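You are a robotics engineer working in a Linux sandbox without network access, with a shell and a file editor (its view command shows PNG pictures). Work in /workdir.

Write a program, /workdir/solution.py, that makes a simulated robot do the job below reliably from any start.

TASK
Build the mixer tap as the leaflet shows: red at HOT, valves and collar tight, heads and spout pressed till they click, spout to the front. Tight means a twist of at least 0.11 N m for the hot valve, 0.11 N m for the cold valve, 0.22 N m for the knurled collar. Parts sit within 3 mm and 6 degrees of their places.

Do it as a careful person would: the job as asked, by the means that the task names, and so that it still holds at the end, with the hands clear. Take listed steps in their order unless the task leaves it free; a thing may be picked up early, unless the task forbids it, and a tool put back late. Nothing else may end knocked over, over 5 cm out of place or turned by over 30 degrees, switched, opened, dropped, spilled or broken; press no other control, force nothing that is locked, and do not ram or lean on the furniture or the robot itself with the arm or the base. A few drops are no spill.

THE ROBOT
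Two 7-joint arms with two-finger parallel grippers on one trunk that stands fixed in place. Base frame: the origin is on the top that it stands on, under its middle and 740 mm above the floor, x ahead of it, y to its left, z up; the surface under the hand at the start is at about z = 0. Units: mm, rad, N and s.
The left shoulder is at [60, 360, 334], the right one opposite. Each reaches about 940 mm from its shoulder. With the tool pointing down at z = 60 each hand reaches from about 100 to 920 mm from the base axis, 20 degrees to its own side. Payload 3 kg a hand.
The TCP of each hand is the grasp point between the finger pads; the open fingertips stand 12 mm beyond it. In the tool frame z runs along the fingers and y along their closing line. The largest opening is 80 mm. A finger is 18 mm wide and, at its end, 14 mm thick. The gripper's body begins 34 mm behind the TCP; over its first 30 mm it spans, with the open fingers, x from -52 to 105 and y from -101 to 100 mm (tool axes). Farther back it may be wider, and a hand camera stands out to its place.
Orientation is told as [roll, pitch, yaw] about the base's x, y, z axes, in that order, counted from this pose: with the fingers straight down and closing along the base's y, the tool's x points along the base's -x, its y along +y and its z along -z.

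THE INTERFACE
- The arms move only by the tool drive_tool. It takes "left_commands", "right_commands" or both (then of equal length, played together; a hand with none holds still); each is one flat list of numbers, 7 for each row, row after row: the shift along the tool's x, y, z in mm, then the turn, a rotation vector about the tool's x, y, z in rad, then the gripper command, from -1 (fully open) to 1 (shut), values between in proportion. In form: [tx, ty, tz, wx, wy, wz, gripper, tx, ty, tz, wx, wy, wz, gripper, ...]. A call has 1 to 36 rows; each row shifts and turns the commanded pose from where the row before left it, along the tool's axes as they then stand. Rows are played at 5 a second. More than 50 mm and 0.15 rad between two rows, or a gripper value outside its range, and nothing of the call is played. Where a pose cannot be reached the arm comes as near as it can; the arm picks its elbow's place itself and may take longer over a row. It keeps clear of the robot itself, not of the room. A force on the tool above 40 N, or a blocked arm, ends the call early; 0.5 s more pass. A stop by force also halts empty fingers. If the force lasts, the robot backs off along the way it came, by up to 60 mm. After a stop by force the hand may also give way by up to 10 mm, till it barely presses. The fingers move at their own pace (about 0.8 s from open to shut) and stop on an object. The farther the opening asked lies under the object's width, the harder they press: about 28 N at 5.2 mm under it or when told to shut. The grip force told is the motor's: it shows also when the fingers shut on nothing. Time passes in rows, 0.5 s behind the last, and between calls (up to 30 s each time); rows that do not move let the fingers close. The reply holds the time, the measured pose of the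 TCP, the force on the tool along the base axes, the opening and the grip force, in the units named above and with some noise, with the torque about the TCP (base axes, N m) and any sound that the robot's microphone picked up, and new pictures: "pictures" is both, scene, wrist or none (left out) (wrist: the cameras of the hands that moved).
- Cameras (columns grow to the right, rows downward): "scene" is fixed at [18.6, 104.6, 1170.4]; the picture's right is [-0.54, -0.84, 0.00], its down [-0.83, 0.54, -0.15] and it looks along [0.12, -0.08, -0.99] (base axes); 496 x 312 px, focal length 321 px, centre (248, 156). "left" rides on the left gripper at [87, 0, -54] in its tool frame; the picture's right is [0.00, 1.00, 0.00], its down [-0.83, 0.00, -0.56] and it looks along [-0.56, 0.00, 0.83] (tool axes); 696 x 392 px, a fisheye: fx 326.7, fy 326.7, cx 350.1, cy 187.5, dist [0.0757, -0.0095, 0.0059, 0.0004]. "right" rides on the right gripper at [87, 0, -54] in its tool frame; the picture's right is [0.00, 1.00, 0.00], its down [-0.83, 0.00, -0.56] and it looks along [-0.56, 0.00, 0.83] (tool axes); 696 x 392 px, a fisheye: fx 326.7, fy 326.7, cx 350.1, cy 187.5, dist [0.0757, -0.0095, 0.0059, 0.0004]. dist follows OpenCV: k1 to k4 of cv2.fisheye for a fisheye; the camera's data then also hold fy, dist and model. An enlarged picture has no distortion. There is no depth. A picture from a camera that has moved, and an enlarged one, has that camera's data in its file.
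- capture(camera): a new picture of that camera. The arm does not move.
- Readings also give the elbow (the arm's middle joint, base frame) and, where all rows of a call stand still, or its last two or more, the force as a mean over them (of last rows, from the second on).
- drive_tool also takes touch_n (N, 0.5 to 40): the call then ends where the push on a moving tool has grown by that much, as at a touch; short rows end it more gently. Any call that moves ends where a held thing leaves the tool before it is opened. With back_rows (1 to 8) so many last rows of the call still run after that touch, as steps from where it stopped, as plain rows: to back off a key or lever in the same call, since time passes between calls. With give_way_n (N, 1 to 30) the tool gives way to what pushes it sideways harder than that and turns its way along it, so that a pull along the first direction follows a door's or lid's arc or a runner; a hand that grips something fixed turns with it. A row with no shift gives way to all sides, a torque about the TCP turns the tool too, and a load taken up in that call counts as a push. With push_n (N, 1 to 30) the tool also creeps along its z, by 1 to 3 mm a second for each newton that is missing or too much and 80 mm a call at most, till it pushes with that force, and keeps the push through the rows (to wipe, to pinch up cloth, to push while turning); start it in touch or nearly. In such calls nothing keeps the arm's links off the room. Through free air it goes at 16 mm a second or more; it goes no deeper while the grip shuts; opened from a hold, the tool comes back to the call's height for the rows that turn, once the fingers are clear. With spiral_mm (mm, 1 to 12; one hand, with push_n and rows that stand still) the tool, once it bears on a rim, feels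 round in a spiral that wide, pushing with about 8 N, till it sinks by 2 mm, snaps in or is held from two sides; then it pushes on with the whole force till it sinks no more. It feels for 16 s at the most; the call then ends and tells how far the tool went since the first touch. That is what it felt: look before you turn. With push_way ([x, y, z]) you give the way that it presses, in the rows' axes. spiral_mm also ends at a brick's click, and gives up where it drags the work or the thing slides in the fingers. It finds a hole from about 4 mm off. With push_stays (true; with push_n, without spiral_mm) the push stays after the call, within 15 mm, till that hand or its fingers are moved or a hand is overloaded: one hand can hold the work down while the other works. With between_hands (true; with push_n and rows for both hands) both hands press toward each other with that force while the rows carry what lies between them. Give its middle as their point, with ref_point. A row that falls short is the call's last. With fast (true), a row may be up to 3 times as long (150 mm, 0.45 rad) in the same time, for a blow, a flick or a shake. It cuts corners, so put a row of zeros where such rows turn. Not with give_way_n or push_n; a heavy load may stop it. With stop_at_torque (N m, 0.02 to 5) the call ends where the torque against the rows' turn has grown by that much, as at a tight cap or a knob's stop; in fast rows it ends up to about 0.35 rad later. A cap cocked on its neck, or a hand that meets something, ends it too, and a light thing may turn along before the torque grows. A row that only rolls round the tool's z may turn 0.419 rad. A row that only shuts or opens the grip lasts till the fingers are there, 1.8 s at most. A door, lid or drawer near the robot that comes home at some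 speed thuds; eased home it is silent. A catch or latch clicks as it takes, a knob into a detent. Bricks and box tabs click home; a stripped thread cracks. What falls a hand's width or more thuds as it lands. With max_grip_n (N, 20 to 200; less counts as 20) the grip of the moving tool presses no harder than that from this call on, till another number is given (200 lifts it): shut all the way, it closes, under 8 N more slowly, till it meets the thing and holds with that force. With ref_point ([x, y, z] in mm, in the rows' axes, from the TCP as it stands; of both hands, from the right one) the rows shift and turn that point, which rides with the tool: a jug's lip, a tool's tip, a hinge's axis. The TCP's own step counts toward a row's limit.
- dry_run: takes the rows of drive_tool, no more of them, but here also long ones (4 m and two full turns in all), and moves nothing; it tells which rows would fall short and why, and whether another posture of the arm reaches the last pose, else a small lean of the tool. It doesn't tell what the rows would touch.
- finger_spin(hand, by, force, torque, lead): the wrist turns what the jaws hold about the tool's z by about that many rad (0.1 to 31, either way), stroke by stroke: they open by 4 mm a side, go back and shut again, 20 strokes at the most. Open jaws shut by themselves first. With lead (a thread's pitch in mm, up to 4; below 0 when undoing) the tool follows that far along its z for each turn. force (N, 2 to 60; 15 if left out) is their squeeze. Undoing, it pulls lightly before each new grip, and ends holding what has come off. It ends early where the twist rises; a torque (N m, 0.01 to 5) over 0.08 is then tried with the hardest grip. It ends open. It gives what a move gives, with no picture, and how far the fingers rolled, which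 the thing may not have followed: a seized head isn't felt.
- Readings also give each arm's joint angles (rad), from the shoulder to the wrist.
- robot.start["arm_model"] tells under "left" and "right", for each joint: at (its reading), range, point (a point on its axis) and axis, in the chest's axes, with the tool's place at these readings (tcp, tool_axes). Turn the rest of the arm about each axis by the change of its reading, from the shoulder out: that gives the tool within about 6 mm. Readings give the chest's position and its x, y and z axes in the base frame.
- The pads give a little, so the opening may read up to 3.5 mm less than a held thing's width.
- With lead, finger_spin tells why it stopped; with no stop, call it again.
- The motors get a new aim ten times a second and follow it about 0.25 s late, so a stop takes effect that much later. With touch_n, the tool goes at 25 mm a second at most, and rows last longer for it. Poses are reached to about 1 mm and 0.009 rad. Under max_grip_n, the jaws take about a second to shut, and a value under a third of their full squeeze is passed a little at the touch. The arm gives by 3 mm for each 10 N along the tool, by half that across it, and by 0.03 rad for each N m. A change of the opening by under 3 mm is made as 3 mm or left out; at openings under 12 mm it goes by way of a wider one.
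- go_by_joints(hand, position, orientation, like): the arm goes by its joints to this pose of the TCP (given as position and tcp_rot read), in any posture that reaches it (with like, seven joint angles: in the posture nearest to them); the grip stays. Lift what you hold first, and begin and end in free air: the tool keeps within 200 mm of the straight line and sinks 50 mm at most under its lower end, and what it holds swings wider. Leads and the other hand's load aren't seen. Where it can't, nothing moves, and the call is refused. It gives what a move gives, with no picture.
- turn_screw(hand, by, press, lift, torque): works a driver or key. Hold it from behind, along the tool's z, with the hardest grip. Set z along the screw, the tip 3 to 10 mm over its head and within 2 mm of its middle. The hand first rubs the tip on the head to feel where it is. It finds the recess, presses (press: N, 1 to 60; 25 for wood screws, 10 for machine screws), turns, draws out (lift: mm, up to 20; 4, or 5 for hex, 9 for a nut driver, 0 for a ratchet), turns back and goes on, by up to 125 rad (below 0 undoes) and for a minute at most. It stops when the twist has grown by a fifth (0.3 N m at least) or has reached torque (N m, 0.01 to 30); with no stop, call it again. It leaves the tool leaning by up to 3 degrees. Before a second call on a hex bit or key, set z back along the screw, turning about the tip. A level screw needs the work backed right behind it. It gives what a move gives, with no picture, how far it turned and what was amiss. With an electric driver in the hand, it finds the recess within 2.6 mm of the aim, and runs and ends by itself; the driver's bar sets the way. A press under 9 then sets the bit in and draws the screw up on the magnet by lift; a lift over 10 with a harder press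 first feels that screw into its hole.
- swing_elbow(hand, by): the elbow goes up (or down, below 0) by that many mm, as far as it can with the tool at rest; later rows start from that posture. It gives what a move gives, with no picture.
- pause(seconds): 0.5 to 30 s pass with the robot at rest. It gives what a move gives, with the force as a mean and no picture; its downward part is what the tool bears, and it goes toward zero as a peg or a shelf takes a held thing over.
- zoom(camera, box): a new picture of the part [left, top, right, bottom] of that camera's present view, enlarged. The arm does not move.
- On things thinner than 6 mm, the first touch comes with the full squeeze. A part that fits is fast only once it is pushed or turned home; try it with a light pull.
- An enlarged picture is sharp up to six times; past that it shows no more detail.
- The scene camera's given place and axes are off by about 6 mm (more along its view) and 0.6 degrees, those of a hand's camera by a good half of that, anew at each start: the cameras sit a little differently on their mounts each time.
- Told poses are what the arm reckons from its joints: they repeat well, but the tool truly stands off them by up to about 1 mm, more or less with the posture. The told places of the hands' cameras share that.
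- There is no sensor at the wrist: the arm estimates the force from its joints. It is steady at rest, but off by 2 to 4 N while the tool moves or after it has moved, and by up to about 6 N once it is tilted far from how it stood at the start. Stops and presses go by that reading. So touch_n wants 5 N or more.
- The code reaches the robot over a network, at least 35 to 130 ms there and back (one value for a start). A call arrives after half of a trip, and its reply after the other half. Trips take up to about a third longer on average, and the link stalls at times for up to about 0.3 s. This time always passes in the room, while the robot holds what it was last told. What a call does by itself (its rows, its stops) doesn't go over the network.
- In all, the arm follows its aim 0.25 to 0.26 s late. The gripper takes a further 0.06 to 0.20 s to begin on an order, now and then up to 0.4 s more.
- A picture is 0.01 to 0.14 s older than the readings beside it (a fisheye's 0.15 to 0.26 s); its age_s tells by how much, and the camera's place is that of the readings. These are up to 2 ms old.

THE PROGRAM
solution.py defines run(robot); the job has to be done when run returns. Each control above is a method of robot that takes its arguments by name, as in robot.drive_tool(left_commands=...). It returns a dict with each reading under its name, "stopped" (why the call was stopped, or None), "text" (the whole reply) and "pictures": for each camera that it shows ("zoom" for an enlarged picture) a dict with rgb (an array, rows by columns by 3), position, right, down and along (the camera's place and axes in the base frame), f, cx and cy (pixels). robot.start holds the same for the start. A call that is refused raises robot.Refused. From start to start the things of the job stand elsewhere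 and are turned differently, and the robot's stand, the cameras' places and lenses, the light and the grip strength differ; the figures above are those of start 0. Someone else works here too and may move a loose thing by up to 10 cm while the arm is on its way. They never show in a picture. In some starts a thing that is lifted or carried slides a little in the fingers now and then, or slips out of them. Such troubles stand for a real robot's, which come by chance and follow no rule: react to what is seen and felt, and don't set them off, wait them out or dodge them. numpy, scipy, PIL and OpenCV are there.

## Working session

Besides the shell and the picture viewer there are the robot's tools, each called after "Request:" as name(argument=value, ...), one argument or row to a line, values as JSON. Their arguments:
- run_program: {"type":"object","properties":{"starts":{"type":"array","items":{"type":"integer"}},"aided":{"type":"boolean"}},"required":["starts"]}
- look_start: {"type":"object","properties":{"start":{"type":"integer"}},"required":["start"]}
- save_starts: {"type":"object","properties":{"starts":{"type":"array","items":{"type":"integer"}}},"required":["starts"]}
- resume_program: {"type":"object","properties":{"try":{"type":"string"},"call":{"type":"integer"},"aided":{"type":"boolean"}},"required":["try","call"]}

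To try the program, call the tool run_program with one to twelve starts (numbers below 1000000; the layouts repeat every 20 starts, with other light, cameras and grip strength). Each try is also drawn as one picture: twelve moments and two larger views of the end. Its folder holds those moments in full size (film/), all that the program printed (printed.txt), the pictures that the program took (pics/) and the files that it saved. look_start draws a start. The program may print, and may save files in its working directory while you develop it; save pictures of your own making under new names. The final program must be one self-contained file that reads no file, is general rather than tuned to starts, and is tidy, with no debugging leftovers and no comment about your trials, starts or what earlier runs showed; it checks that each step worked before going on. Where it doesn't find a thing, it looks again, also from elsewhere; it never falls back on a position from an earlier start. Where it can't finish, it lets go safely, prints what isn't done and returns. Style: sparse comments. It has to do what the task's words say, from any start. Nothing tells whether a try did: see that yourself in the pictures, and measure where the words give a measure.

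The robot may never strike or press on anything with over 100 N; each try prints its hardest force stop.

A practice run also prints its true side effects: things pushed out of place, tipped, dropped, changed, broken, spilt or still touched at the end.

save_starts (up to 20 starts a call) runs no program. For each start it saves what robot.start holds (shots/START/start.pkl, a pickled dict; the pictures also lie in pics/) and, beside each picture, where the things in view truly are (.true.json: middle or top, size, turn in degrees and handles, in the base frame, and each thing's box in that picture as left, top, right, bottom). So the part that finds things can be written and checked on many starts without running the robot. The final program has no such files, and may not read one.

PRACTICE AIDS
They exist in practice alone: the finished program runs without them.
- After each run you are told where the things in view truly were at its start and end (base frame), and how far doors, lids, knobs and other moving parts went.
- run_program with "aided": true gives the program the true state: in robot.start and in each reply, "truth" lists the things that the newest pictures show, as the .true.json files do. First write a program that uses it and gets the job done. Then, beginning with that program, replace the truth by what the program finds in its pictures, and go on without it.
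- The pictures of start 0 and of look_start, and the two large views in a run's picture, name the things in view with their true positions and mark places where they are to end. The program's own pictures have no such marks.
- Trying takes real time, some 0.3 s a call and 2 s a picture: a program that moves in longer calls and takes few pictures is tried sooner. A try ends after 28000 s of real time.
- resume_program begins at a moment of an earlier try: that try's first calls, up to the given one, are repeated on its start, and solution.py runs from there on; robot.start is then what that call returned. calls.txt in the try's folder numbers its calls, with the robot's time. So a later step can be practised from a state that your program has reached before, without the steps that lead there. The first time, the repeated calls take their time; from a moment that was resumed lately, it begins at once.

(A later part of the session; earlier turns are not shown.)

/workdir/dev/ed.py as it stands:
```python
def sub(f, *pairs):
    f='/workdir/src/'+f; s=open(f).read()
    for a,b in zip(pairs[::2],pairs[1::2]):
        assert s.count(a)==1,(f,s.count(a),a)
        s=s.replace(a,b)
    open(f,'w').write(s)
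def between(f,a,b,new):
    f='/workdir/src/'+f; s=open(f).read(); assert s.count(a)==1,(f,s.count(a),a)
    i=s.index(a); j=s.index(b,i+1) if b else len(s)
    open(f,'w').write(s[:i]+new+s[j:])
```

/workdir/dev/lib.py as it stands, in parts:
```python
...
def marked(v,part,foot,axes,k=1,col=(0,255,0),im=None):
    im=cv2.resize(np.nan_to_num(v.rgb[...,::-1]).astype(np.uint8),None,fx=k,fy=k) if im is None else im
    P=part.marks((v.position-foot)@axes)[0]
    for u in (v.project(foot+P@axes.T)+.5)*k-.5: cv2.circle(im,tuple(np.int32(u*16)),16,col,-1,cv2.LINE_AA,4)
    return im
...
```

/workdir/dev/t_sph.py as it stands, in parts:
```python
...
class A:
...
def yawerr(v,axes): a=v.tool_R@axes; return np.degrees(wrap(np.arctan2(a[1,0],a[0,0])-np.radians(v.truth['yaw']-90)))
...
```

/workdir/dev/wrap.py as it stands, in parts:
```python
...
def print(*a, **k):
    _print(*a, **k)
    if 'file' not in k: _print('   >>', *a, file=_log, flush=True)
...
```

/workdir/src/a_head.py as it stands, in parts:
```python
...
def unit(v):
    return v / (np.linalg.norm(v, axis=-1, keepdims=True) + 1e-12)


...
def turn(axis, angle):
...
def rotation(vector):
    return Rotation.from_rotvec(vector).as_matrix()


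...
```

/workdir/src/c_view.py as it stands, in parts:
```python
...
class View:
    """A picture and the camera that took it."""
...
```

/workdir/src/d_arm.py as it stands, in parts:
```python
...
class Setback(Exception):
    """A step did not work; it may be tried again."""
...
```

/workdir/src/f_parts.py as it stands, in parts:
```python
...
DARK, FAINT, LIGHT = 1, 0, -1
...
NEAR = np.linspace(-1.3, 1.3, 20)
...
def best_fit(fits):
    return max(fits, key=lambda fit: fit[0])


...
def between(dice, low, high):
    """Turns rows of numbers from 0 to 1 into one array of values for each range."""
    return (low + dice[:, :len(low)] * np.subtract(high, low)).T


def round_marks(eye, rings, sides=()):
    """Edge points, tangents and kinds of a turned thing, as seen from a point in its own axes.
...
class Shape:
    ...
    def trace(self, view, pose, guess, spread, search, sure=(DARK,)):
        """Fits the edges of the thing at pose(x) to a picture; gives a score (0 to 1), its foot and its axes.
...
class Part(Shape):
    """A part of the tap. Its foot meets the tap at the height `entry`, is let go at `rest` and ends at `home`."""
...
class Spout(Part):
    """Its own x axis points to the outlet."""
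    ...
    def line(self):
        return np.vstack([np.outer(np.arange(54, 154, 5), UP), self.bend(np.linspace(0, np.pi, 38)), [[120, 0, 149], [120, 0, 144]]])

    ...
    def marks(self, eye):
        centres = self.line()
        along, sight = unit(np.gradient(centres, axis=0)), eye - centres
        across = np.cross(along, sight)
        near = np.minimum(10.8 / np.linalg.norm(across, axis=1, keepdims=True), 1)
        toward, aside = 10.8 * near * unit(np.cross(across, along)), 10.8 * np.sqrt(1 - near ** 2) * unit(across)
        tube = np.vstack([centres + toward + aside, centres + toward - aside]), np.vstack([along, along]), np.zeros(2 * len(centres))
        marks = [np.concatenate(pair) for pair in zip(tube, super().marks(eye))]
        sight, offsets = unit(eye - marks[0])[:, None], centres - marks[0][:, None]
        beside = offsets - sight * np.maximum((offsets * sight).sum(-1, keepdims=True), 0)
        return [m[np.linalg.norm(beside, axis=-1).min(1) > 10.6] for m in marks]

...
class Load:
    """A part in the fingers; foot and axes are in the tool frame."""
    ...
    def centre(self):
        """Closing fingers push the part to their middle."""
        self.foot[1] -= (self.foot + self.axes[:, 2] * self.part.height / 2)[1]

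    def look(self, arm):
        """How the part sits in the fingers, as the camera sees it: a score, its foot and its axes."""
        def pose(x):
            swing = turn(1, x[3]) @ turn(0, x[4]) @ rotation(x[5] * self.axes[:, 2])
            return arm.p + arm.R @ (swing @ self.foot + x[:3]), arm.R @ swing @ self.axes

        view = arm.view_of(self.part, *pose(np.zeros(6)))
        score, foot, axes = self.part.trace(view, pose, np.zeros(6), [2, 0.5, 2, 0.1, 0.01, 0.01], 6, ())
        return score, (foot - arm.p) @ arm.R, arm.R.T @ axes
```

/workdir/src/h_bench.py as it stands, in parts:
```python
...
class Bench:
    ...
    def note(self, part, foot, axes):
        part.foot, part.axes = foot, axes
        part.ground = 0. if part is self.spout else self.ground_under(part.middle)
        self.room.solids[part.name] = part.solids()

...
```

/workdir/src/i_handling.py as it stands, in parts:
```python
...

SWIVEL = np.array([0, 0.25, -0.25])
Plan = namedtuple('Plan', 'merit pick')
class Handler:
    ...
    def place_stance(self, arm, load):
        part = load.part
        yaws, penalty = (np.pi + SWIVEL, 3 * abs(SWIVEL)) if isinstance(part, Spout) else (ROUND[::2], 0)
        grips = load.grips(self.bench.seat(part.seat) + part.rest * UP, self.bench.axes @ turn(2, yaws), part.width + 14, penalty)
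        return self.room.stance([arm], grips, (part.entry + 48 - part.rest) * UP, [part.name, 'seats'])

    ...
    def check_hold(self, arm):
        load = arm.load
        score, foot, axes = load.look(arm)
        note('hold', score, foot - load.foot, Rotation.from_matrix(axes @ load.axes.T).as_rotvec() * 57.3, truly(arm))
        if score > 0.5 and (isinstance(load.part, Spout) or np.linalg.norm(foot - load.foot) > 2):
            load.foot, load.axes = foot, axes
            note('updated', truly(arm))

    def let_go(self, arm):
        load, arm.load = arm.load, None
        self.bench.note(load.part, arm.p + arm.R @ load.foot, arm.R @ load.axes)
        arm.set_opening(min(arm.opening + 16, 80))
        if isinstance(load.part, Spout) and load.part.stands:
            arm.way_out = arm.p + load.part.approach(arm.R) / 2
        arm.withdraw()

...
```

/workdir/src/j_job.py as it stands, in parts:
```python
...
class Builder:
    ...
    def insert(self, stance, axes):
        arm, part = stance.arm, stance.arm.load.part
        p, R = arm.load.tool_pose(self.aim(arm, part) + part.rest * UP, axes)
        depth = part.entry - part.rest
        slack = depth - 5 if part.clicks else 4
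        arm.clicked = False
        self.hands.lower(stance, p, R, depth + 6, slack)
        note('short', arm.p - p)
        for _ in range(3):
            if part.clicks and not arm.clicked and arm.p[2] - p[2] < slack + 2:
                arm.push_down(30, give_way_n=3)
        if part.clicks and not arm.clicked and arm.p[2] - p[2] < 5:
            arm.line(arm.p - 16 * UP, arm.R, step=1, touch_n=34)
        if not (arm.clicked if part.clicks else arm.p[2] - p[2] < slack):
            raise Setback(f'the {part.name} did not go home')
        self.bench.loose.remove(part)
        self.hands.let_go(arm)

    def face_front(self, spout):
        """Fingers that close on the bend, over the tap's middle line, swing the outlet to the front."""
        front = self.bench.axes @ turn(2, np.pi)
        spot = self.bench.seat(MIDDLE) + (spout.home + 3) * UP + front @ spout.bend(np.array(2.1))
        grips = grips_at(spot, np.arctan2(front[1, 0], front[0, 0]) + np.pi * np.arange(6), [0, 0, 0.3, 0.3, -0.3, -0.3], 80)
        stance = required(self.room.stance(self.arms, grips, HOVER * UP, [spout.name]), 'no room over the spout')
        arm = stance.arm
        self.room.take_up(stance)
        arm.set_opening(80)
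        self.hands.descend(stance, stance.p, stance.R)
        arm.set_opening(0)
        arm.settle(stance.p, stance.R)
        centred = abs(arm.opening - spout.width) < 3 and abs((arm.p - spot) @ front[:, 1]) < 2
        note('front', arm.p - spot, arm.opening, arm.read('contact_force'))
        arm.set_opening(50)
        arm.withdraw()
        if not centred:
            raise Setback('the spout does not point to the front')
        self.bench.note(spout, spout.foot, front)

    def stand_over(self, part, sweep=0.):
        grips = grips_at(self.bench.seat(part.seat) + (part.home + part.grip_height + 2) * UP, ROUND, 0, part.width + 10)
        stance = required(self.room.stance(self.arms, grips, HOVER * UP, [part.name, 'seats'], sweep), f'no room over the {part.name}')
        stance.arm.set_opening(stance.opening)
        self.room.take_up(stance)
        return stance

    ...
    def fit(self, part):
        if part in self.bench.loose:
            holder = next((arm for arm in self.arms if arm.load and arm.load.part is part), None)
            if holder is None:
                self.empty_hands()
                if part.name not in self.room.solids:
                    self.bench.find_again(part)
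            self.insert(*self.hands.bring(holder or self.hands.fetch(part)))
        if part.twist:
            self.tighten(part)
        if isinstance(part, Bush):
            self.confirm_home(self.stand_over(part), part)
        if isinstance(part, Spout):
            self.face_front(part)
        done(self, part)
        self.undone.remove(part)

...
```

View /workdir/tmp/a.png

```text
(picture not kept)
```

```bash
cd /workdir/dev; cat > t_sph2.py <<'E'
from t_sph import *
import time
def marks(self, eye):
    centres = self.line()
    along, sight = unit(np.gradient(centres, axis=0)), eye - centres
    across = np.cross(along, sight)
    near = np.minimum(10.8 / np.linalg.norm(across, axis=1, keepdims=True), 1)
    toward, aside = 10.8 * near * unit(np.cross(across, along)), 10.8 * np.sqrt(1 - near ** 2) * unit(across)
    tube = np.vstack([centres + toward + aside, centres + toward - aside]), np.vstack([along, along]), np.zeros(2 * len(centres))
    outlet = round_marks(eye - [120,0,0], [(Z0, RA, LIGHT, NEAR), (Z1, RA, LIGHT, NEAR)])
    outlet[0][:, 0] += 120
    marks = [np.concatenate(pair) for pair in zip(tube, outlet, Part.marks(self,eye))]
    sight, offsets = unit(eye - marks[0])[:, None], centres - marks[0][:, None]
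    beside = offsets - sight * np.maximum((offsets * sight).sum(-1, keepdims=True), 0)
    return [m[np.linalg.norm(beside, axis=-1).min(1) > 10.6] for m in marks]
Z0,Z1,RA=eval(sys.argv[1]); Spout.marks=marks
def look(self,arm):
    def pose(x):
        swing = turn(1, x[3]) @ turn(0, x[4]) @ rotation(x[5] * self.axes[:, 2])
        return arm.p + arm.R @ (swing @ self.foot + x[:3]), arm.R @ swing @ self.axes
    view=View.__new__(View); view.__dict__.update(arm.v.__dict__); view.rgb=arm.v.rgb
    fits=[self.part.trace(view, pose, np.r_[np.zeros(5),y], [2, 0.5, 2, 0.1, 0.01, 0.01], 2, ()) for y in np.arange(-.2,.21,.02)]
    score, foot, axes = best_fit(fits); rival=max(f[0] for f in fits if np.linalg.norm(f[2]-axes)>.07)
    return score, (foot - arm.p) @ arm.R, arm.R.T @ axes,rival
for v in V:
    L=Load(sp,v.tool_p,v.tool_R); L.foot,L.axes=v.load[1:]; t=time.time()
    s,f,a,r=look(L,A(v)); print(v.run,v.call,'%.2f/%.2f yaw err %.1f -> %.1f'%(s,r,yawerr(v,L.axes),yawerr(v,a)),f-L.foot,v.truth['centre']-(v.tool_p+v.tool_R@(f+a@[59,0,114.4])),'%.1fs'%(time.time()-t))
    ims.append(marked(v,sp,v.tool_p+v.tool_R@f,v.tool_R@a))
k=eval(sys.argv[-1]); ims=[ims[i] for i in k]
cv2.imwrite('../tmp/a.png',np.vstack([np.hstack(ims[i:i+2]) for i in range(0,len(ims),2)]))
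E
python t_sph2.py 124,138,12 "[-1,-2,-3,-4,-7,-8]" | cut -c1-150
```

```text
023_start17 60 0.77/0.74 yaw err -0.2 -> -5.6 [-4.11 -1.07  0.79] [-0.87 -5.64  0.73] 0.8s
024_start17 18 0.74/0.61 yaw err 2.4 -> -0.3 [ 0.87 -0.1  -2.57] [ 0.19  0.3  -1.98] 0.9s
024_start17 22 0.58/0.44 yaw err -0.1 -> -0.1 [ 1.21 -0.1  -1.34] [ 0.1   0.54 -2.83] 0.8s
025_start10 777 0.77/0.62 yaw err 0.2 -> -0.6 [ 1.22 -0.18 -2.26] [ 0.15  0.41 -1.92] 0.9s
025_start10 781 0.60/0.47 yaw err 0.2 -> 0.0 [ 0.61  0.56 -0.94] [ 0.6   0.22 -1.82] 1.1s
025_start4 675 0.80/0.63 yaw err 6.7 -> -0.3 [-1.8   0.3  -0.12] [ 0.32  0.19 -3.4 ] 1.1s
025_start4 679 0.56/0.42 yaw err 0.9 -> 0.4 [ 0.43  0.02 -0.75] [ 0.34  0.54 -2.75] 1.0s
031_start11 855 0.83/0.70 yaw err 0.5 -> -0.6 [ 0.28  0.11 -2.83] [ 0.74 -0.13 -2.45] 1.2s
031_start11 859 0.59/0.48 yaw err -0.1 -> -0.3 [ 2.04 -0.45 -1.05] [ 0.51  0.41 -2.75] 1.1s
031_start12 800 0.72/0.65 yaw err 5.1 -> -0.9 [ 3.69  0.13 -0.49] [-0.02  0.92 -2.74] 1.1s
031_start12 804 0.58/0.52 yaw err -1.1 -> -1.6 [ 2.34 -0.15 -2.66] [ 0.47  0.36 -2.58] 1.2s
031_start13 859 0.78/0.66 yaw err 0.8 -> 0.1 [-0.69  0.84 -3.37] [ 0.09  0.02 -2.18] 1.2s
031_start13 863 0.54/0.47 yaw err 0.1 -> -0.6 [ 4.52 -2.12  1.56] [ 0.58  1.18 -2.05] 1.2s
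031_start7 740 0.68/0.66 yaw err -2.9 -> -0.8 [0.82 3.07 2.16] [ 1.18  0.83 -1.04] 1.2s
031_start7 744 0.59/0.39 yaw err 0.2 -> -0.1 [ 1.73 -0.54 -1.37] [ 0.17  0.16 -2.36] 1.2s
031_start9 996 0.65/0.56 yaw err -1.3 -> 0.0 [-1.25 -0.27 -3.51] [ 1.06 -0.15 -2.72] 1.2s
031_start9 1000 0.54/0.47 yaw err -0.0 -> -0.8 [ 4.15 -1.85  2.52] [ 1.24  1.97 -2.12] 1.1s
032_start10 441 0.80/0.61 yaw err -4.5 -> -4.2 [ 2.82  0.76 -0.13] [-51.47 -96.33 -45.38] 1.2s
032_start16 390 0.78/0.59 yaw err -1.0 -> 0.1 [ 0.81  0.53 -1.58] [ 0.88 -0.37 -2.27] 1.1s
032_start17 356 0.76/0.60 yaw err 0.5 -> 0.1 [ 1.64  0.41 -1.39] [-0.08  0.31 -2.44] 1.2s
032_start2 379 0.76/0.60 yaw err 1.4 -> -1.1 [ 1.75  0.68 -1.35] [-46.79 -96.64 -44.88] 1.1s
032_start4 331 0.78/0.59 yaw err -0.9 -> 0.2 [ 1.03  0.64 -1.46] [ 0.45  0.1  -2.4 ] 1.0s
032_start7 297 0.76/0.65 yaw err -1.0 -> -0.2 [ 0.06 -0.59 -2.91] [-53.84 -91.7  -43.41] 1.1s
036_start16 746 0.77/0.58 yaw err -1.5 -> 0.1 [-0.68  0.3  -2.89] [ 0.18  0.18 -1.93] 1.1s
036_start16 750 0.61/0.41 yaw err -3.0 -> -0.5 [ 1.18 -0.27 -0.73] [ 0.98 -0.24 -1.8 ] 1.3s
036_start19 846 0.71/0.54 yaw err 0.2 -> -0.4 [ 1.79  0.03 -1.07] [ 0.64  0.25 -2.32] 1.2s
036_start19 850 0.60/0.42 yaw err -0.0 -> -0.0 [ 1.57 -0.39 -1.71] [-0.37 -0.05 -2.31] 0.9s
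036_start6 710 0.67/0.62 yaw err -1.2 -> 0.1 [0.7  3.08 2.24] [ 1.4   0.27 -0.55] 1.0s
036_start6 714 0.59/0.35 yaw err -2.3 -> 0.3 [0.62 3.72 3.22] [ 1.38 -0.05 -0.9 ] 1.2s
036_start8 646 0.76/0.61 yaw err 2.5 -> -0.5 [ 1.39  0.77 -1.57] [ 0.18 -0.35 -2.26] 1.1s
036_start8 688 0.74/0.54 yaw err 0.8 -> -0.2 [-2.06 -3.59  0.12] [-0.73 -0.59 -2.68] 1.2s
036_start8 885 0.65/0.55 yaw err 2.7 -> 1.7 [-0.53  3.38  1.98] [-1.77 -0.66 -4.05] 1.3s
036_start8 889 0.41/0.27 yaw err 1.1 -> 0.4 [ 2.02 -0.08  3.  ] [ 0.64  1.77 -4.82] 1.2s
```

View /workdir/tmp/a.png

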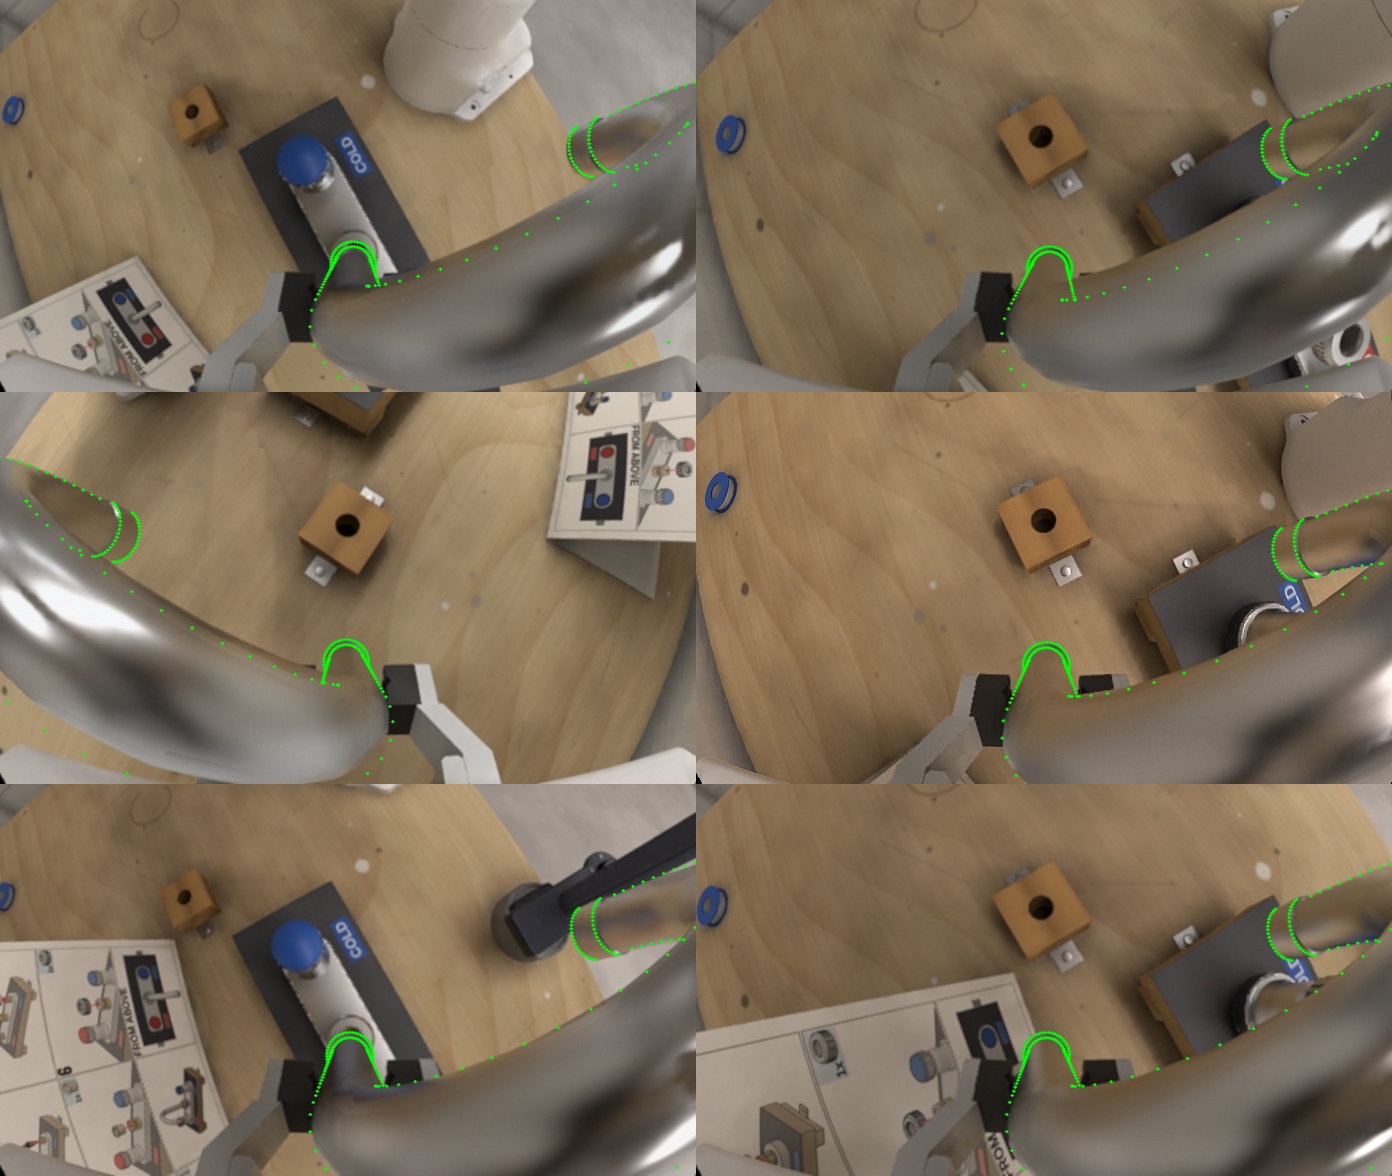

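```bash
cd /workdir/dev; (python t_sph2.py 122,136,12 "[0,17,13,27]" > ../tmp/o1 &); python t_sph2.py 121,135,12.2 "[0,17,13,27]" > ../tmp/o2; sleep 4; paste <(cut -c1-100 ../tmp/o1 | sed 's/yaw err//; s/ [0-9.]*s$//') <(sed 's/.*[0-9] \([0-9.]*\/[0-9.]*\) yaw err.*->/\1/; s/ [0-9.]*s$//' ../tmp/o2) | tr -s ' '
```

```text
023_start17 60 0.77/0.74 -0.2 -> -5.6 [-4.11 -1.07 0.79] [-0.87 -5.64 0.73]	0.77/0.74 -5.6 [-4.11 -1.07 0.79] [-0.87 -5.64 0.73]
024_start17 18 0.59/0.58 2.4 -> -5.9 [-0.4 -0.06 -1.48] [-0.25 -5.43 -0.39]	0.61/0.60 -6.1 [ 0.65 -0.21 -2.43] [-0.07 -5.6 -1.67]
024_start17 22 0.45/0.45 -0.1 -> 0.8 [ 1.96 -0.45 -1.96] [ 0.19 1.51 -3.62]	0.45/0.43 -2.3 [ 1.26 -0.19 -1.44] [ 0.05 -1.57 -2.9 ]
025_start10 777 0.60/0.59 0.2 -> -11.1 [ 2.09 -0.24 -2.59] [ -1.14 -10.74 -2.97]	0.66/0.61 -6.8 [ 1.45 -0.26 -2.66] [-0.13 -5.78 -2.31]
025_start10 781 0.51/0.47 0.2 -> 0.2 [-0. -0. -0.] [ 0.26 0.27 -0.67]	0.55/0.47 0.2 [-0. 0. -0.] [ 0.26 0.27 -0.67]
025_start4 675 0.77/0.60 6.7 -> -0.5 [-0.57 0.17 -1.53] [ 0.73 0.22 -5.01]	0.69/0.61 -0.5 [ 0.66 -0.17 -2.46] [ 0.87 0.19 -6.38]
025_start4 679 0.56/0.42 0.9 -> -0.2 [ 4.32 -1.24 0.42] [ 1. 1.34 -4.13]	0.50/0.42 -0.2 [3. 2.13 1.02] [ 1.62 0.84 -3.98]
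031_start11 855 0.69/0.69 0.5 -> -5.9 [-0.54 0.05 -2.16] [ 0.29 -5.61 -1.26]	0.72/0.65 -0.4 [-1.04 0.09 -1.02] [ 0.39 -0.3 -0.38]
031_start11 859 0.51/0.45 -0.1 -> -0.6 [ 3.05 -0.55 -2.56] [ 0.79 0.29 -4.32]	0.48/0.47 7.6 [-0.45 -0.4 1.87] [-0.47 7.56 0.78]
031_start12 800 0.62/0.61 5.1 -> -5.7 [ 2.68 -0.21 1.35] [-0.83 -5.04 -0.93]	0.60/0.59 5.3 [2.2 0.17 1.09] [-0.2 6.89 -0.32]
031_start12 804 0.50/0.50 -1.1 -> -6.1 [ 0.69 -0.09 0.09] [-0.19 -5.16 0.26]	0.52/0.51 -3.7 [ 1.1 -0.13 -0.83] [ 0.22 -2.17 -0.54]
031_start13 859 0.65/0.64 0.8 -> -4.7 [-1.84 0.76 -2.13] [-0.35 -4.92 -0.31]	0.68/0.65 -6.4 [-3.34 0.83 -0.17] [-1.14 -7.05 1.94]
031_start13 863 0.55/0.46 0.1 -> 0.1 [ 0. -0. 0.] [ 0.05 -0.15 -0.45]	0.57/0.48 0.1 [ 0. -0. 0.] [ 0.05 -0.15 -0.45]
031_start7 740 0.66/0.65 -2.9 -> -1.0 [2.36 2.57 1.03] [ 1.66 0.91 -2.58]	0.66/0.63 -0.6 [-0.8 0.02 -1.23] [ 0.05 0.4 -0.96]
031_start7 744 0.51/0.38 0.2 -> -0.5 [3.8 1.5 2.21] [ 1.18 0.69 -2.4 ]	0.50/0.41 0.2 [ 0. -0. 0.] [-0.09 -0.23 -0.46]
031_start9 996 0.53/0.53 -1.3 -> -0.6 [ 0.24 2.07 -0.28] [ 2.37 0.49 -2.25]	0.57/0.57 -3.0 [-1.89 -0.11 -2.15] [ 0.24 -3.5 -1.7 ]
031_start9 1000 0.54/0.48 -0.0 -> -0.0 [-0. -0. -0.] [ 0.64 0.69 -1.17]	0.59/0.47 -0.0 [-0. -0. -0.] [ 0.64 0.69 -1.17]
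032_start10 441 0.62/0.62 -4.5 -> -8.5 [0.01 0.86 2.91] [ -52.57 -100.85 -41.34]	0.62/0.62 -4.0 [0.48 0.71 2.47] [-52.01 -96.32 -41.97]
032_start16 390 0.64/0.60 -1.0 -> -2.5 [-0.68 0.39 -0.21] [ 0.4 -3.17 -0.28]	0.64/0.63 -4.6 [-0.68 0.28 -0.3 ] [ 0.23 -5.39 -0.28]
032_start17 356 0.60/0.58 0.5 -> -5.6 [ 0.92 0.3 -0.58] [-0.77 -5.66 -1.44]	0.60/0.57 -5.6 [ 1.93 0.2 -1.3 ] [-0.67 -5.82 -2.62]
032_start2 379 0.74/0.61 1.4 -> -1.3 [ 3. 0.69 -2.91] [-46.46 -96.51 -46.76]	0.66/0.64 -0.9 [0.61 0.59 0.08] [-47.19 -96.73 -43.18]
032_start4 331 0.62/0.62 -0.9 -> -6.0 [-0.96 0.59 0.46] [-0.67 -6.36 0.07]	0.65/0.60 0.3 [ 0.38 0.35 -0.74] [ 0.08 0.12 -1.48]
032_start7 297 0.67/0.64 -1.0 -> -0.5 [-1.91 -0.59 -1.5 ] [-54.11 -91.64 -40.89]	0.71/0.62 -0.5 [-1.82 -0.56 -1.65] [-54.07 -91.65 -41.05]
036_start16 746 0.63/0.58 -1.5 -> -0.1 [0.69 3.26 0.34] [ 1.26 0.48 -1.89]	0.62/0.60 0.2 [-1.35 0.05 -2.17] [-0.18 0.18 -1.01]
036_start16 750 0.50/0.40 -3.0 -> -0.3 [ 0.2 -0.48 0.49] [ 0.63 -0.23 -0.33]	0.53/0.46 -0.2 [ 0.3 -0.63 1.46] [0.61 0.02 0.2 ]
036_start19 846 0.55/0.51 0.2 -> -0.2 [0.48 0.03 0.38] [ 0.3 0.12 -0.49]	0.61/0.51 -0.2 [ 0.57 -0.01 0.38] [ 0.31 0.16 -0.54]
036_start19 850 0.49/0.43 -0.0 -> -0.0 [ 0. -0. 0.] [-0.61 -0.47 -0.26]	0.49/0.43 -0.0 [ 0. -0. 0.] [-0.61 -0.47 -0.26]
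036_start6 710 0.66/0.63 -1.2 -> -0.1 [1.44 3.52 1.23] [ 1.81 0.17 -1.75]	0.66/0.62 0.2 [-0.59 -0.14 -1.04] [ 0.17 -0.02 -0.66]
036_start6 714 0.53/0.39 -2.3 -> -0.3 [2.49 2.12 1.73] [ 2.19 0.36 -2.29]	0.52/0.29 -0.2 [3.09 2.67 1.07] [ 2.14 0.22 -3.45]
036_start8 646 0.76/0.64 2.5 -> -0.6 [ 2.81 0.55 -2.98] [ 0.48 -0.31 -4.06]	0.74/0.63 -0.4 [ 3.86 0.55 -3.83] [ 0.38 -0.37 -5.53]
036_start8 688 0.70/0.53 0.8 -> -0.1 [-0.71 -3.05 -1.31] [-0.06 -0.49 -4.12]	0.72/0.54 -0.1 [ 0.09 -3.06 -2.2 ] [ 0.09 -0.46 -5.27]
036_start8 885 0.70/0.54 2.7 -> 1.2 [0.41 2.54 0.27] [-0.51 -0.72 -4.86]	0.68/0.51 1.1 [ 1.04 2.84 -0.4 ] [-0.49 -0.74 -5.94]
036_start8 889 0.42/0.33 1.1 -> 1.1 [0. 0. 0.] [-0.31 0.49 -5.49]	0.40/0.28 0.1 [ 2.63 -0.1 1.77] [ 0.71 1.5 -6.04]Traceback (most recent call last):
  File "/workdir/dev/t_sph2.py", line 30, in <module>
    cv2.imwrite('../tmp/a.png',np.vstack([np.hstack(ims[i:i+2]) for i in range(0,len(ims),2)]))
                                          ~~~~~~~~~^^^^^^^^^^^^
    return _nx.concatenate(arrs, 1, dtype=dtype, casting=casting)
           ~~~~~~~~~~~~~~~^^^^^^^^^^^^^^^^^^^^^^^^^^^^^^^^^^^^^^^
ValueError: all the input array dimensions except for the concatenation axis must match exactly, but along dimension 0, the array at index 0 has size 696 and the array at index 1 has size 392
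Traceback (most recent call last):
  File "/workdir/dev/t_sph2.py", line 30, in <module>
    cv2.imwrite('../tmp/a.png',np.vstack([np.hstack(ims[i:i+2]) for i in range(0,len(ims),2)]))
                                          ~~~~~~~~~^^^^^^^^^^^^
ValueError: all the input array dimensions except for the concatenation axis must match exactly, but along dimension 0, the array at index 0 has size 696 and the array at index 1 has size 392
```

View /workdir/tmp/a.png

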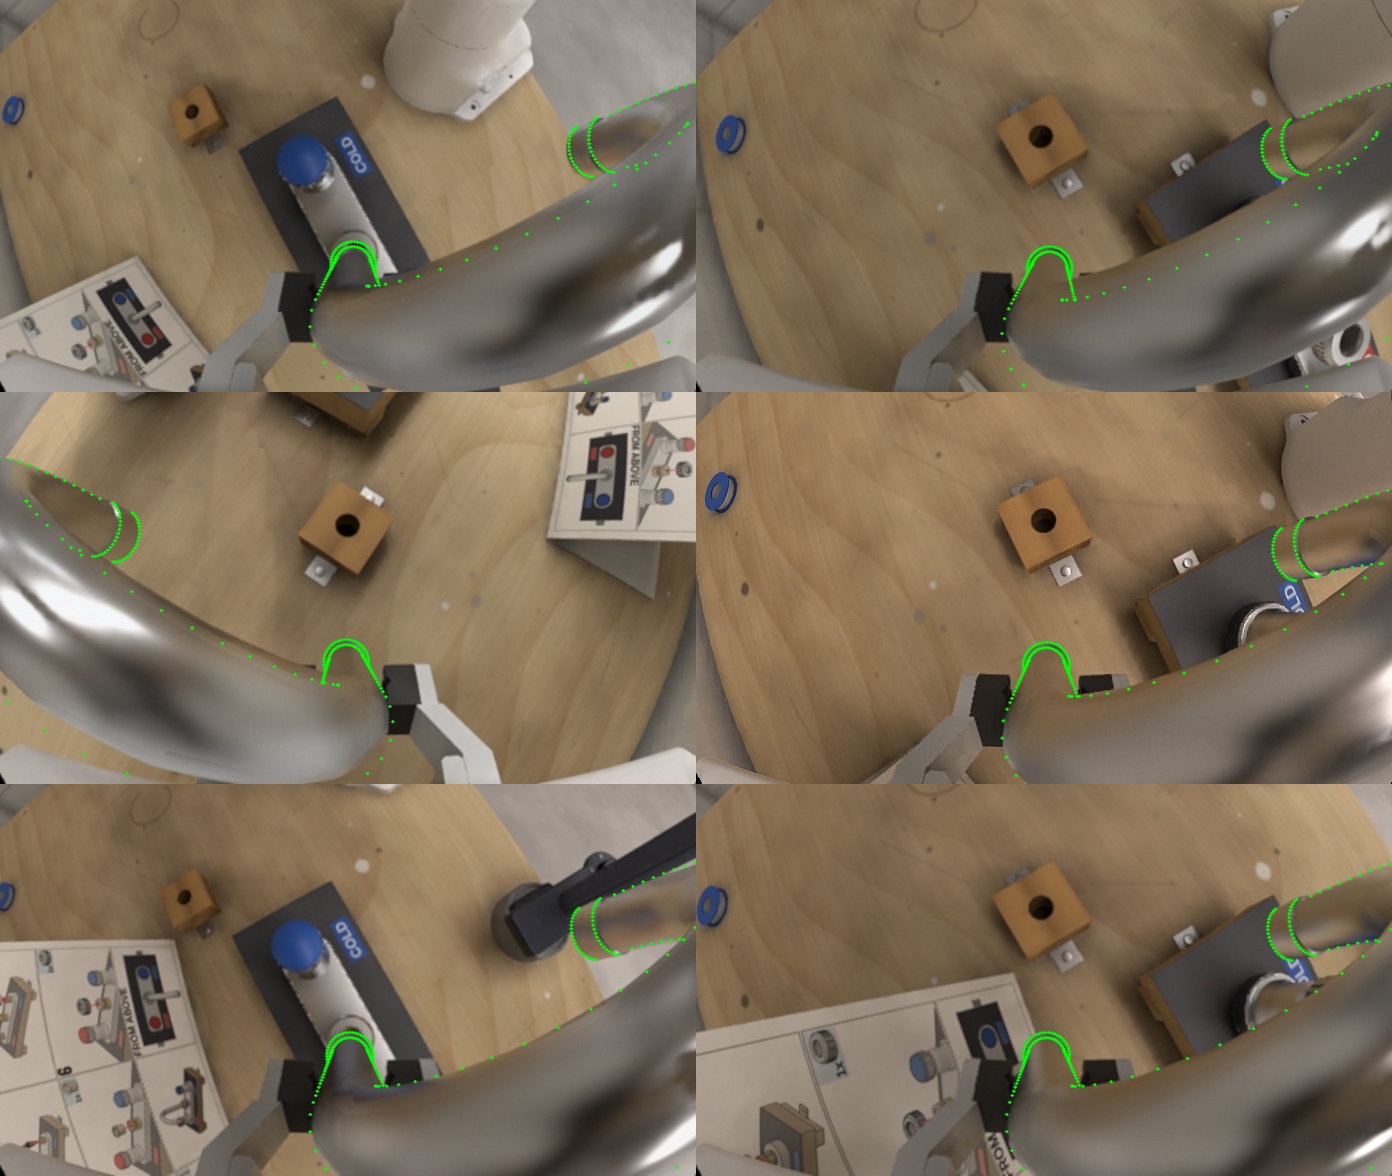

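```bash
cd /workdir/dev; sed -i 's/np.arange(-.2,.21,.02)/np.arange(-10,11)*.02/; s/^for v in V:/for v in V[1:]:/' t_sph2.py; (python t_sph2.py 126,140,12 "[0,17,13,27]" > ../tmp/o1 &); python t_sph2.py 125.5,139,12.2 "[0,17,13,27]" > ../tmp/o2; sleep 4; paste <(cut -c1-100 ../tmp/o1 | sed 's/yaw err//; s/ [0-9.]*s$//') <(sed 's/.*[0-9] \([0-9.]*\/[0-9.]*\) yaw err.*->/\1/; s/ \[.*//' ../tmp/o2) | tr -s ' '
```

```text
024_start17 18 0.76/0.61 2.4 -> -0.2 [-0.23 -0.27 -1.12] [-0.09 0.16 -0.23]	0.75/0.63 -0.2
024_start17 22 0.61/0.45 -0.1 -> 0.1 [ 0.21 -0.25 0.16] [-0.03 0.51 -1.09]	0.60/0.49 0.0
025_start10 777 0.83/0.63 0.2 -> -0.3 [ 0.08 -0. -0.75] [-0.29 0.38 -0.34]	0.83/0.65 -0.4
025_start10 781 0.67/0.45 0.2 -> 0.2 [ 0.01 -0.12 0.03] [ 0.26 0.32 -0.61]	0.64/0.44 0.1
025_start4 675 0.83/0.65 6.7 -> -0.2 [-2.86 0.16 1.23] [ 0.05 0.16 -1.73]	0.81/0.64 -0.3
025_start4 679 0.60/0.41 0.9 -> 0.1 [ 1.2 -0.57 2.99] [ 0.35 1.16 -0.67]	0.56/0.39 0.1
031_start11 855 0.87/0.65 0.5 -> -0.4 [-0.84 0.14 -1.21] [ 0.44 -0.22 -0.67]	0.87/0.68 -0.5
031_start11 859 0.61/0.50 -0.1 -> 0.2 [ 1.05 -0.7 0.08] [ 0.34 0.46 -1.21]	0.60/0.49 0.0
031_start12 800 0.76/0.65 5.1 -> -0.6 [ 2.54 -0.09 1.07] [-0.17 0.64 -0.77]	0.74/0.63 -0.7
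031_start12 804 0.67/0.54 -1.1 -> -0.6 [ 1.58 -0.32 -1.09] [ 0.18 0.33 -1.04]	0.62/0.53 -1.2
031_start13 859 0.86/0.67 0.8 -> 0.3 [-1.76 0.67 -1.9 ] [-0.23 0.02 -0.45]	0.85/0.66 0.1
031_start13 863 0.64/0.51 0.1 -> -0.0 [ 0.43 -0.52 -0.02] [ 0.01 -0. -0.62]	0.70/0.50 -0.1
031_start7 740 0.88/0.65 -2.9 -> -0.6 [-0.64 0.01 -1.33] [ 0.13 0.42 -1.1 ]	0.86/0.66 -0.7
031_start7 744 0.62/0.42 0.2 -> 0.1 [ 0.64 -0.51 0.47] [-0.02 0.1 -0.47]	0.65/0.39 -0.1
031_start9 996 0.76/0.56 -1.3 -> -0.0 [-2.76 -0.05 -2.15] [ 0.6 0. -0.87]	0.69/0.57 0.2
031_start9 1000 0.66/0.44 -0.0 -> -0.1 [-0.01 -0.2 0.5 ] [ 0.57 0.75 -0.82]	0.70/0.45 -0.2
032_start10 441 0.84/0.64 -4.5 -> -4.0 [1.76 0.76 1.29] [-51.9 -96.3 -43.8]	0.83/0.62 -4.1
032_start16 390 0.81/0.58 -1.0 -> 0.3 [ 0.02 0.21 -0.71] [ 0.54 -0.38 -1.1 ]	0.84/0.62 0.2
032_start17 356 0.77/0.60 0.5 -> 0.4 [0.63 0.3 0.04] [-0.39 0.32 -0.83]	0.77/0.65 0.3
032_start2 379 0.86/0.59 1.4 -> -0.8 [0.73 0.58 0. ] [-47.18 -96.66 -43.33]	0.81/0.59 -1.0
032_start4 331 0.82/0.62 -0.9 -> 0.3 [ 0.17 0.31 -0.53] [ 0.01 0.07 -1.18]	0.81/0.62 0.2
032_start7 297 0.82/0.63 -1.0 -> -0.5 [-1.58 -0.61 -1.86] [-53.97 -91.58 -41.31]	0.83/0.62 -0.6
036_start16 746 0.77/0.57 -1.5 -> 0.2 [-1.36 0.01 -2.09] [-0.21 0.24 -0.95]	0.79/0.57 0.1
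036_start16 750 0.61/0.42 -3.0 -> -0.3 [ 0.38 -0.37 0.48] [ 0.63 -0.18 -0.54]	0.63/0.45 -0.4
036_start19 846 0.78/0.56 0.2 -> -0.2 [0.66 0.02 0.46] [ 0.3 0.25 -0.59]	0.76/0.55 -0.3
036_start19 850 0.65/0.44 -0.0 -> 0.2 [ 0.57 -0.54 -0.3 ] [-0.57 -0.08 -0.66]	0.63/0.45 0.1
036_start6 710 0.86/0.60 -1.2 -> 0.2 [-0.5 -0.18 -1.13] [ 0.21 0.02 -0.76]	0.84/0.60 0.1
036_start6 714 0.59/0.35 -2.3 -> 0.2 [0.66 0.88 2.99] [ 0.79 0.38 -0.16]	0.64/0.35 0.1
036_start8 646 0.80/0.62 2.5 -> -0.4 [-0.06 0.94 -0.3 ] [-0.07 -0.37 -0.46]	0.82/0.62 -0.6
036_start8 688 0.67/0.55 0.8 -> -0.5 [-3.24 -3.56 1.42] [-0.95 -0.6 -0.96]	0.73/0.56 -0.4
036_start8 885 0.62/0.52 2.7 -> 2.0 [-1.65 3.2 3.49] [-1.76 -0.75 -2.07]	0.68/0.54 1.8
036_start8 889 0.43/0.29 1.1 -> 0.5 [ 0.8 -0.1 4.05] [ 0.34 1.76 -3.31]	0.40/0.29 0.5
```

```bash
cd /workdir/dev; python - <<'E'
from ed import *
sub('f_parts.py','''        marks = [np.concatenate(pair) for pair in zip(tube, super().marks(eye))]
''','''        outlet, *rest = round_marks(eye - [120, 0, 0], [(126, 12, LIGHT, NEAR), (140, 12, LIGHT, NEAR)])
        marks = [np.concatenate(group) for group in zip(tube, (outlet + [120, 0, 0], *rest), super().marks(eye))]
''','''        """Closing fingers push the part to their middle."""
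''','''        """Closing fingers square the part and push it to their middle."""
        axis = self.axes[:, 2]
        if abs(axis[1]) < 0.5:
            self.axes = rotation(np.cross(axis, unit(axis * [1, 0, 1]))) @ self.axes
''','''        score, foot, axes = self.part.trace(view, pose, np.zeros(6), [2, 0.5, 2, 0.1, 0.01, 0.01], 6, ())
''','''        swivels, search = (0.02 * np.arange(-12, 13), 2) if isinstance(self.part, Spout) else ([0], 6)
        score, foot, axes = best_fit(self.part.trace(view, pose, np.r_[np.zeros(5), swivel], [2, 0.5, 2, 0.1, 0.01, 0.01], search, ())
                                     for swivel in swivels)
''')
between('j_job.py','    def face_front','    def stand_over','''    def check_front(self, arm):
        """The spout locks as it clicks, so one that points aside is let go in its seat to be taken anew."""
        self.hands.check_hold(arm)
        outlet = arm.R @ arm.load.axes[:, 0] @ self.bench.axes
        note('front', outlet)
        if outlet[0] > 0 or abs(outlet[1]) > 0.045:
            self.hands.let_go(arm)
            raise Setback('the spout does not point to the front')

''')
sub('j_job.py','''        if isinstance(part, Spout):
            self.face_front(part)
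''','','''        note('short', arm.p - p)
''','''        note('short', arm.p - p)
        if isinstance(part, Spout) and arm.p[2] - p[2] < depth / 2:
            self.check_front(arm)
''')
sub('i_handling.py',"SWIVEL = np.array([0, 0.25, -0.25])","SWIVEL = np.array([0, 0.7, -0.7])","3 * abs(SWIVEL)","2.5 * abs(SWIVEL)")
E
cd ..; f(){ awk -v a=$2 -v b=$3 '$1+0>=a{f=1} $1+0>b{f=0} f' runs/$1/log.txt | grep -v "jump<\|dry_r\|zoom\|captu" | sed 's/ q \[[^]]*\]//' | cut -c1-${4:-300}; }; f 036_start17 574 596 220; echo; f 036_start0 578 613 330; echo; f 036_start0 779 790
```

```text
   # look collar 0.54 [ 162.83 -174.44    0.  ] [0.21 0.64 0.  ] [ 0.99 -0.15  0.  ] [0. 0. 1.]
582 line<reach<descend drive l  942.6 [153.9, -178.6, 84.0] [0.002, 0.3, -2.902] F [-0.5, 1.3, -1.1] Tz -0.05 w 58.0
584 line<descend<take drive l {'left_commands': 14, 'touch_n': 10} 945.4 [160.4, -175.1, 42.0] [0.002, 0.3, -2.899] F [-1.8, 0.4, 1.9] Tz 0.16 w 58.0 left hand out of reach, approached as far as the arm can: row 10 (row 
   # SETBACK the left hand met something
585 line<withdraw<back_off drive l  947.2 [153.4, -178.3, 83.2] [0.002, 0.3, -2.899] F [-0.2, 0.4, -1.2] Tz -0.23 w 58.0
   # ===== collar -1.84
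586 set_opening<come_over<take drive l  949.0 [153.6, -178.2, 83.5] [0.002, 0.3, -2.899] F [0.5, 0.9, -1.3] Tz -0.23 w 58.0
   # look collar 0.84 [ 162.61 -173.38    0.  ] [-0.22  1.06  0.  ] [ 1. -0.  0.] [0. 0. 1.]
   # SETBACK no room at the collar
   # ===== collar -1.77
592 set_opening<come_over<take drive l  958.4 [160.7, -165.3, 83.8] [-0.002, -0.298, -1.311] F [0.1, 0.3, -0.7] Tz -0.06 w 58.0
   # look collar 0.81 [ 162.35 -173.36    0.  ] [-0.25  0.02  0.  ] [ 0.99 -0.15  0.  ] [0. 0. 1.]
   # SETBACK no room at the collar
   # ===== collar -1.73
596 set_opening<come_over<take drive l  962.5 [160.4, -164.0, 82.8] [-0.002, -0.298, -1.311] F [0.0, 0.9, 0.2] Tz -0.07 w 58.0

   # hold 0.09 [-4.01 -0.46 -0.3 ] [ 0.49 -2.26  0.15] TRUE off [ 0.2  0.2 14.5] tilt 0 vs 0
   # hold 0.34 [-5.56  1.95  0.65] [-1.28 -3.36 -0.17] TRUE off [-0.4 -0.1 15.1] tilt 0 vs 0
592 line<reach<descend drive r  922.2 [274.8, 10.6, 208.8] [-0.005, 0.0, 1.436] F [-0.9, -0.7, 0.5] Tz -0.21 w 41.0
594 line<descend<lower drive r {'right_commands': 9, 'touch_n': 10} 924.6 [274.8, 11.2, 168.2] [-0.005, 0.0, 1.436] F [-2.6, -2.7, 6.7] Tz -0.13 w 40.8
595 settle<descend<lower drive r  925.3 [275.1, 11.3, 167.3] [0.0, -0.007, 1.431] F [-5.0, -1.3, 5.0] Tz -0.07 w 40.8
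596 settle<descend<lower drive r  926.1 [275.0, 11.2, 167.2] [-0.002, -0.01, 1.431] F [-2.8, 0.9, 5.7] Tz -0.05 w 40.8
597 settle<descend<lower drive r  926.8 [275.0, 11.3, 167.1] [-0.006, -0.003, 1.433] F [-2.4, 1.4, 5.5] Tz -0.09 w 40.8
598 settle<descend<lower drive r  927.6 [275.0, 11.3, 167.1] [-0.006, -0.003, 1.431] F [-2.3, 1.4, 5.3] Tz -0.09 w 40.8
599 line<lower<insert drive r {'right_commands': 13, 'touch_n': 6} 928.8 [274.8, 10.8, 165.2] [-0.005, 0.0, 1.431] F [-0.4, -0.5, -1.4] Tz -0.25 w 40.8 stopped in row 3 (right hand): the force on the tool changed by as much as was asked; the commanded pose now lies on the row's line, as far along as the tool got
600 push_down<lower<insert drive r {'right_commands': 10, 'push_n': 10, 'push_way': [0.0, 0.0, 1.0], 'spiral_mm': 4} 935.8 [274.5, 10.7, 163.1] [-0.016, -0.012, 1.429] F [1.4, -0.7, 1.2] Tz -0.03 w 40.8 the right tool went since the first touch: [-0.5, 0.0, -1.8] stopped in row 10 (right hand): it sank and bears again, or is hel
   # short [-0.45  0.02 18.1 ]
   # SETBACK the cold head did not go home
601 line<withdraw<back_off drive r  937.5 [274.9, 10.5, 208.9] [-0.016, -0.011, 1.429] F [-2.1, -0.4, -0.2] Tz -0.4 w 40.8
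   # hold 0.35 [-4.35  0.63 -1.14] [ 1.71 -2.99 -0.03] TRUE off [-0.2  0.2 14.2] tilt 1 vs 0
605 line<reach<descend drive r  940.5 [275.1, 10.7, 208.5] [0.0, 0.002, 1.43] F [-0.8, -1.2, -0.3] Tz -0.27 w 40.8
607 line<descend<lower drive r {'right_commands': 9, 'touch_n': 10} 942.9 [275.0, 10.7, 169.2] [-0.007, 0.0, 1.436] F [-2.5, -2.0, 6.0] Tz -0.05 w 40.8
608 settle<descend<lower drive r  943.6 [274.6, 10.8, 167.6] [-0.007, 0.0, 1.435] F [-2.2, -2.0, 5.6] Tz -0.12 w 40.8
609 line<lower<insert drive r {'right_commands': 13, 'touch_n': 6} 945.0 [274.7, 11.1, 164.3] [-0.007, 0.0, 1.435] F [-1.0, 0.5, -1.9] Tz -0.11 w 40.8 stopped in row 4 (right hand): the force on the tool changed by as much as was asked; the commanded pose now lies on the row's line, as far along as the tool got
610 push_down<lower<insert drive r {'right_commands': 10, 'push_n': 10, 'push_way': [-0.0, 0.01, 1.0], 'spiral_mm': 4} 951.6 [275.3, 10.9, 163.4] [-0.002, -0.01, 1.436] F [-0.1, -1.7, 0.2] Tz -0.05 w 40.8 the right tool went since the first touch: [0.3, -0.3, -0.8] stopped in row 10 (right hand): it sank and bears again, or is h
   # short [ 0.35  0.22 18.4 ]
   # SETBACK the cold head did not go home
611 line<withdraw<back_off drive r  953.3 [275.6, 10.6, 209.1] [-0.002, -0.01, 1.436] F [-0.5, -0.2, -0.9] Tz -0.28 w 40.8
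   # SETBACK the cold head slipped out of the fingers

779 set_opening<back_off drive r  1217.1 [275.3, 100.3, 185.1] [0.0, -0.002, 2.484] F [0.3, -1.0, -1.1] Tz -0.07 w 14.0
   # ===== collar None
   # move_out collar -2.94
780 set_opening<come_over<take drive l  1225.4 [67.6, 691.2, 738.6] [0.101, -0.101, 0.743] F [0.8, 2.0, 0.6] Tz -0.07 w 55.0
   # look collar 0.05 [192.74   5.75   0.  ] [-0.03  0.18  0.  ] [0.99 0.11 0.  ] [0. 0. 1.]
   # SETBACK the collar is not where it was
```

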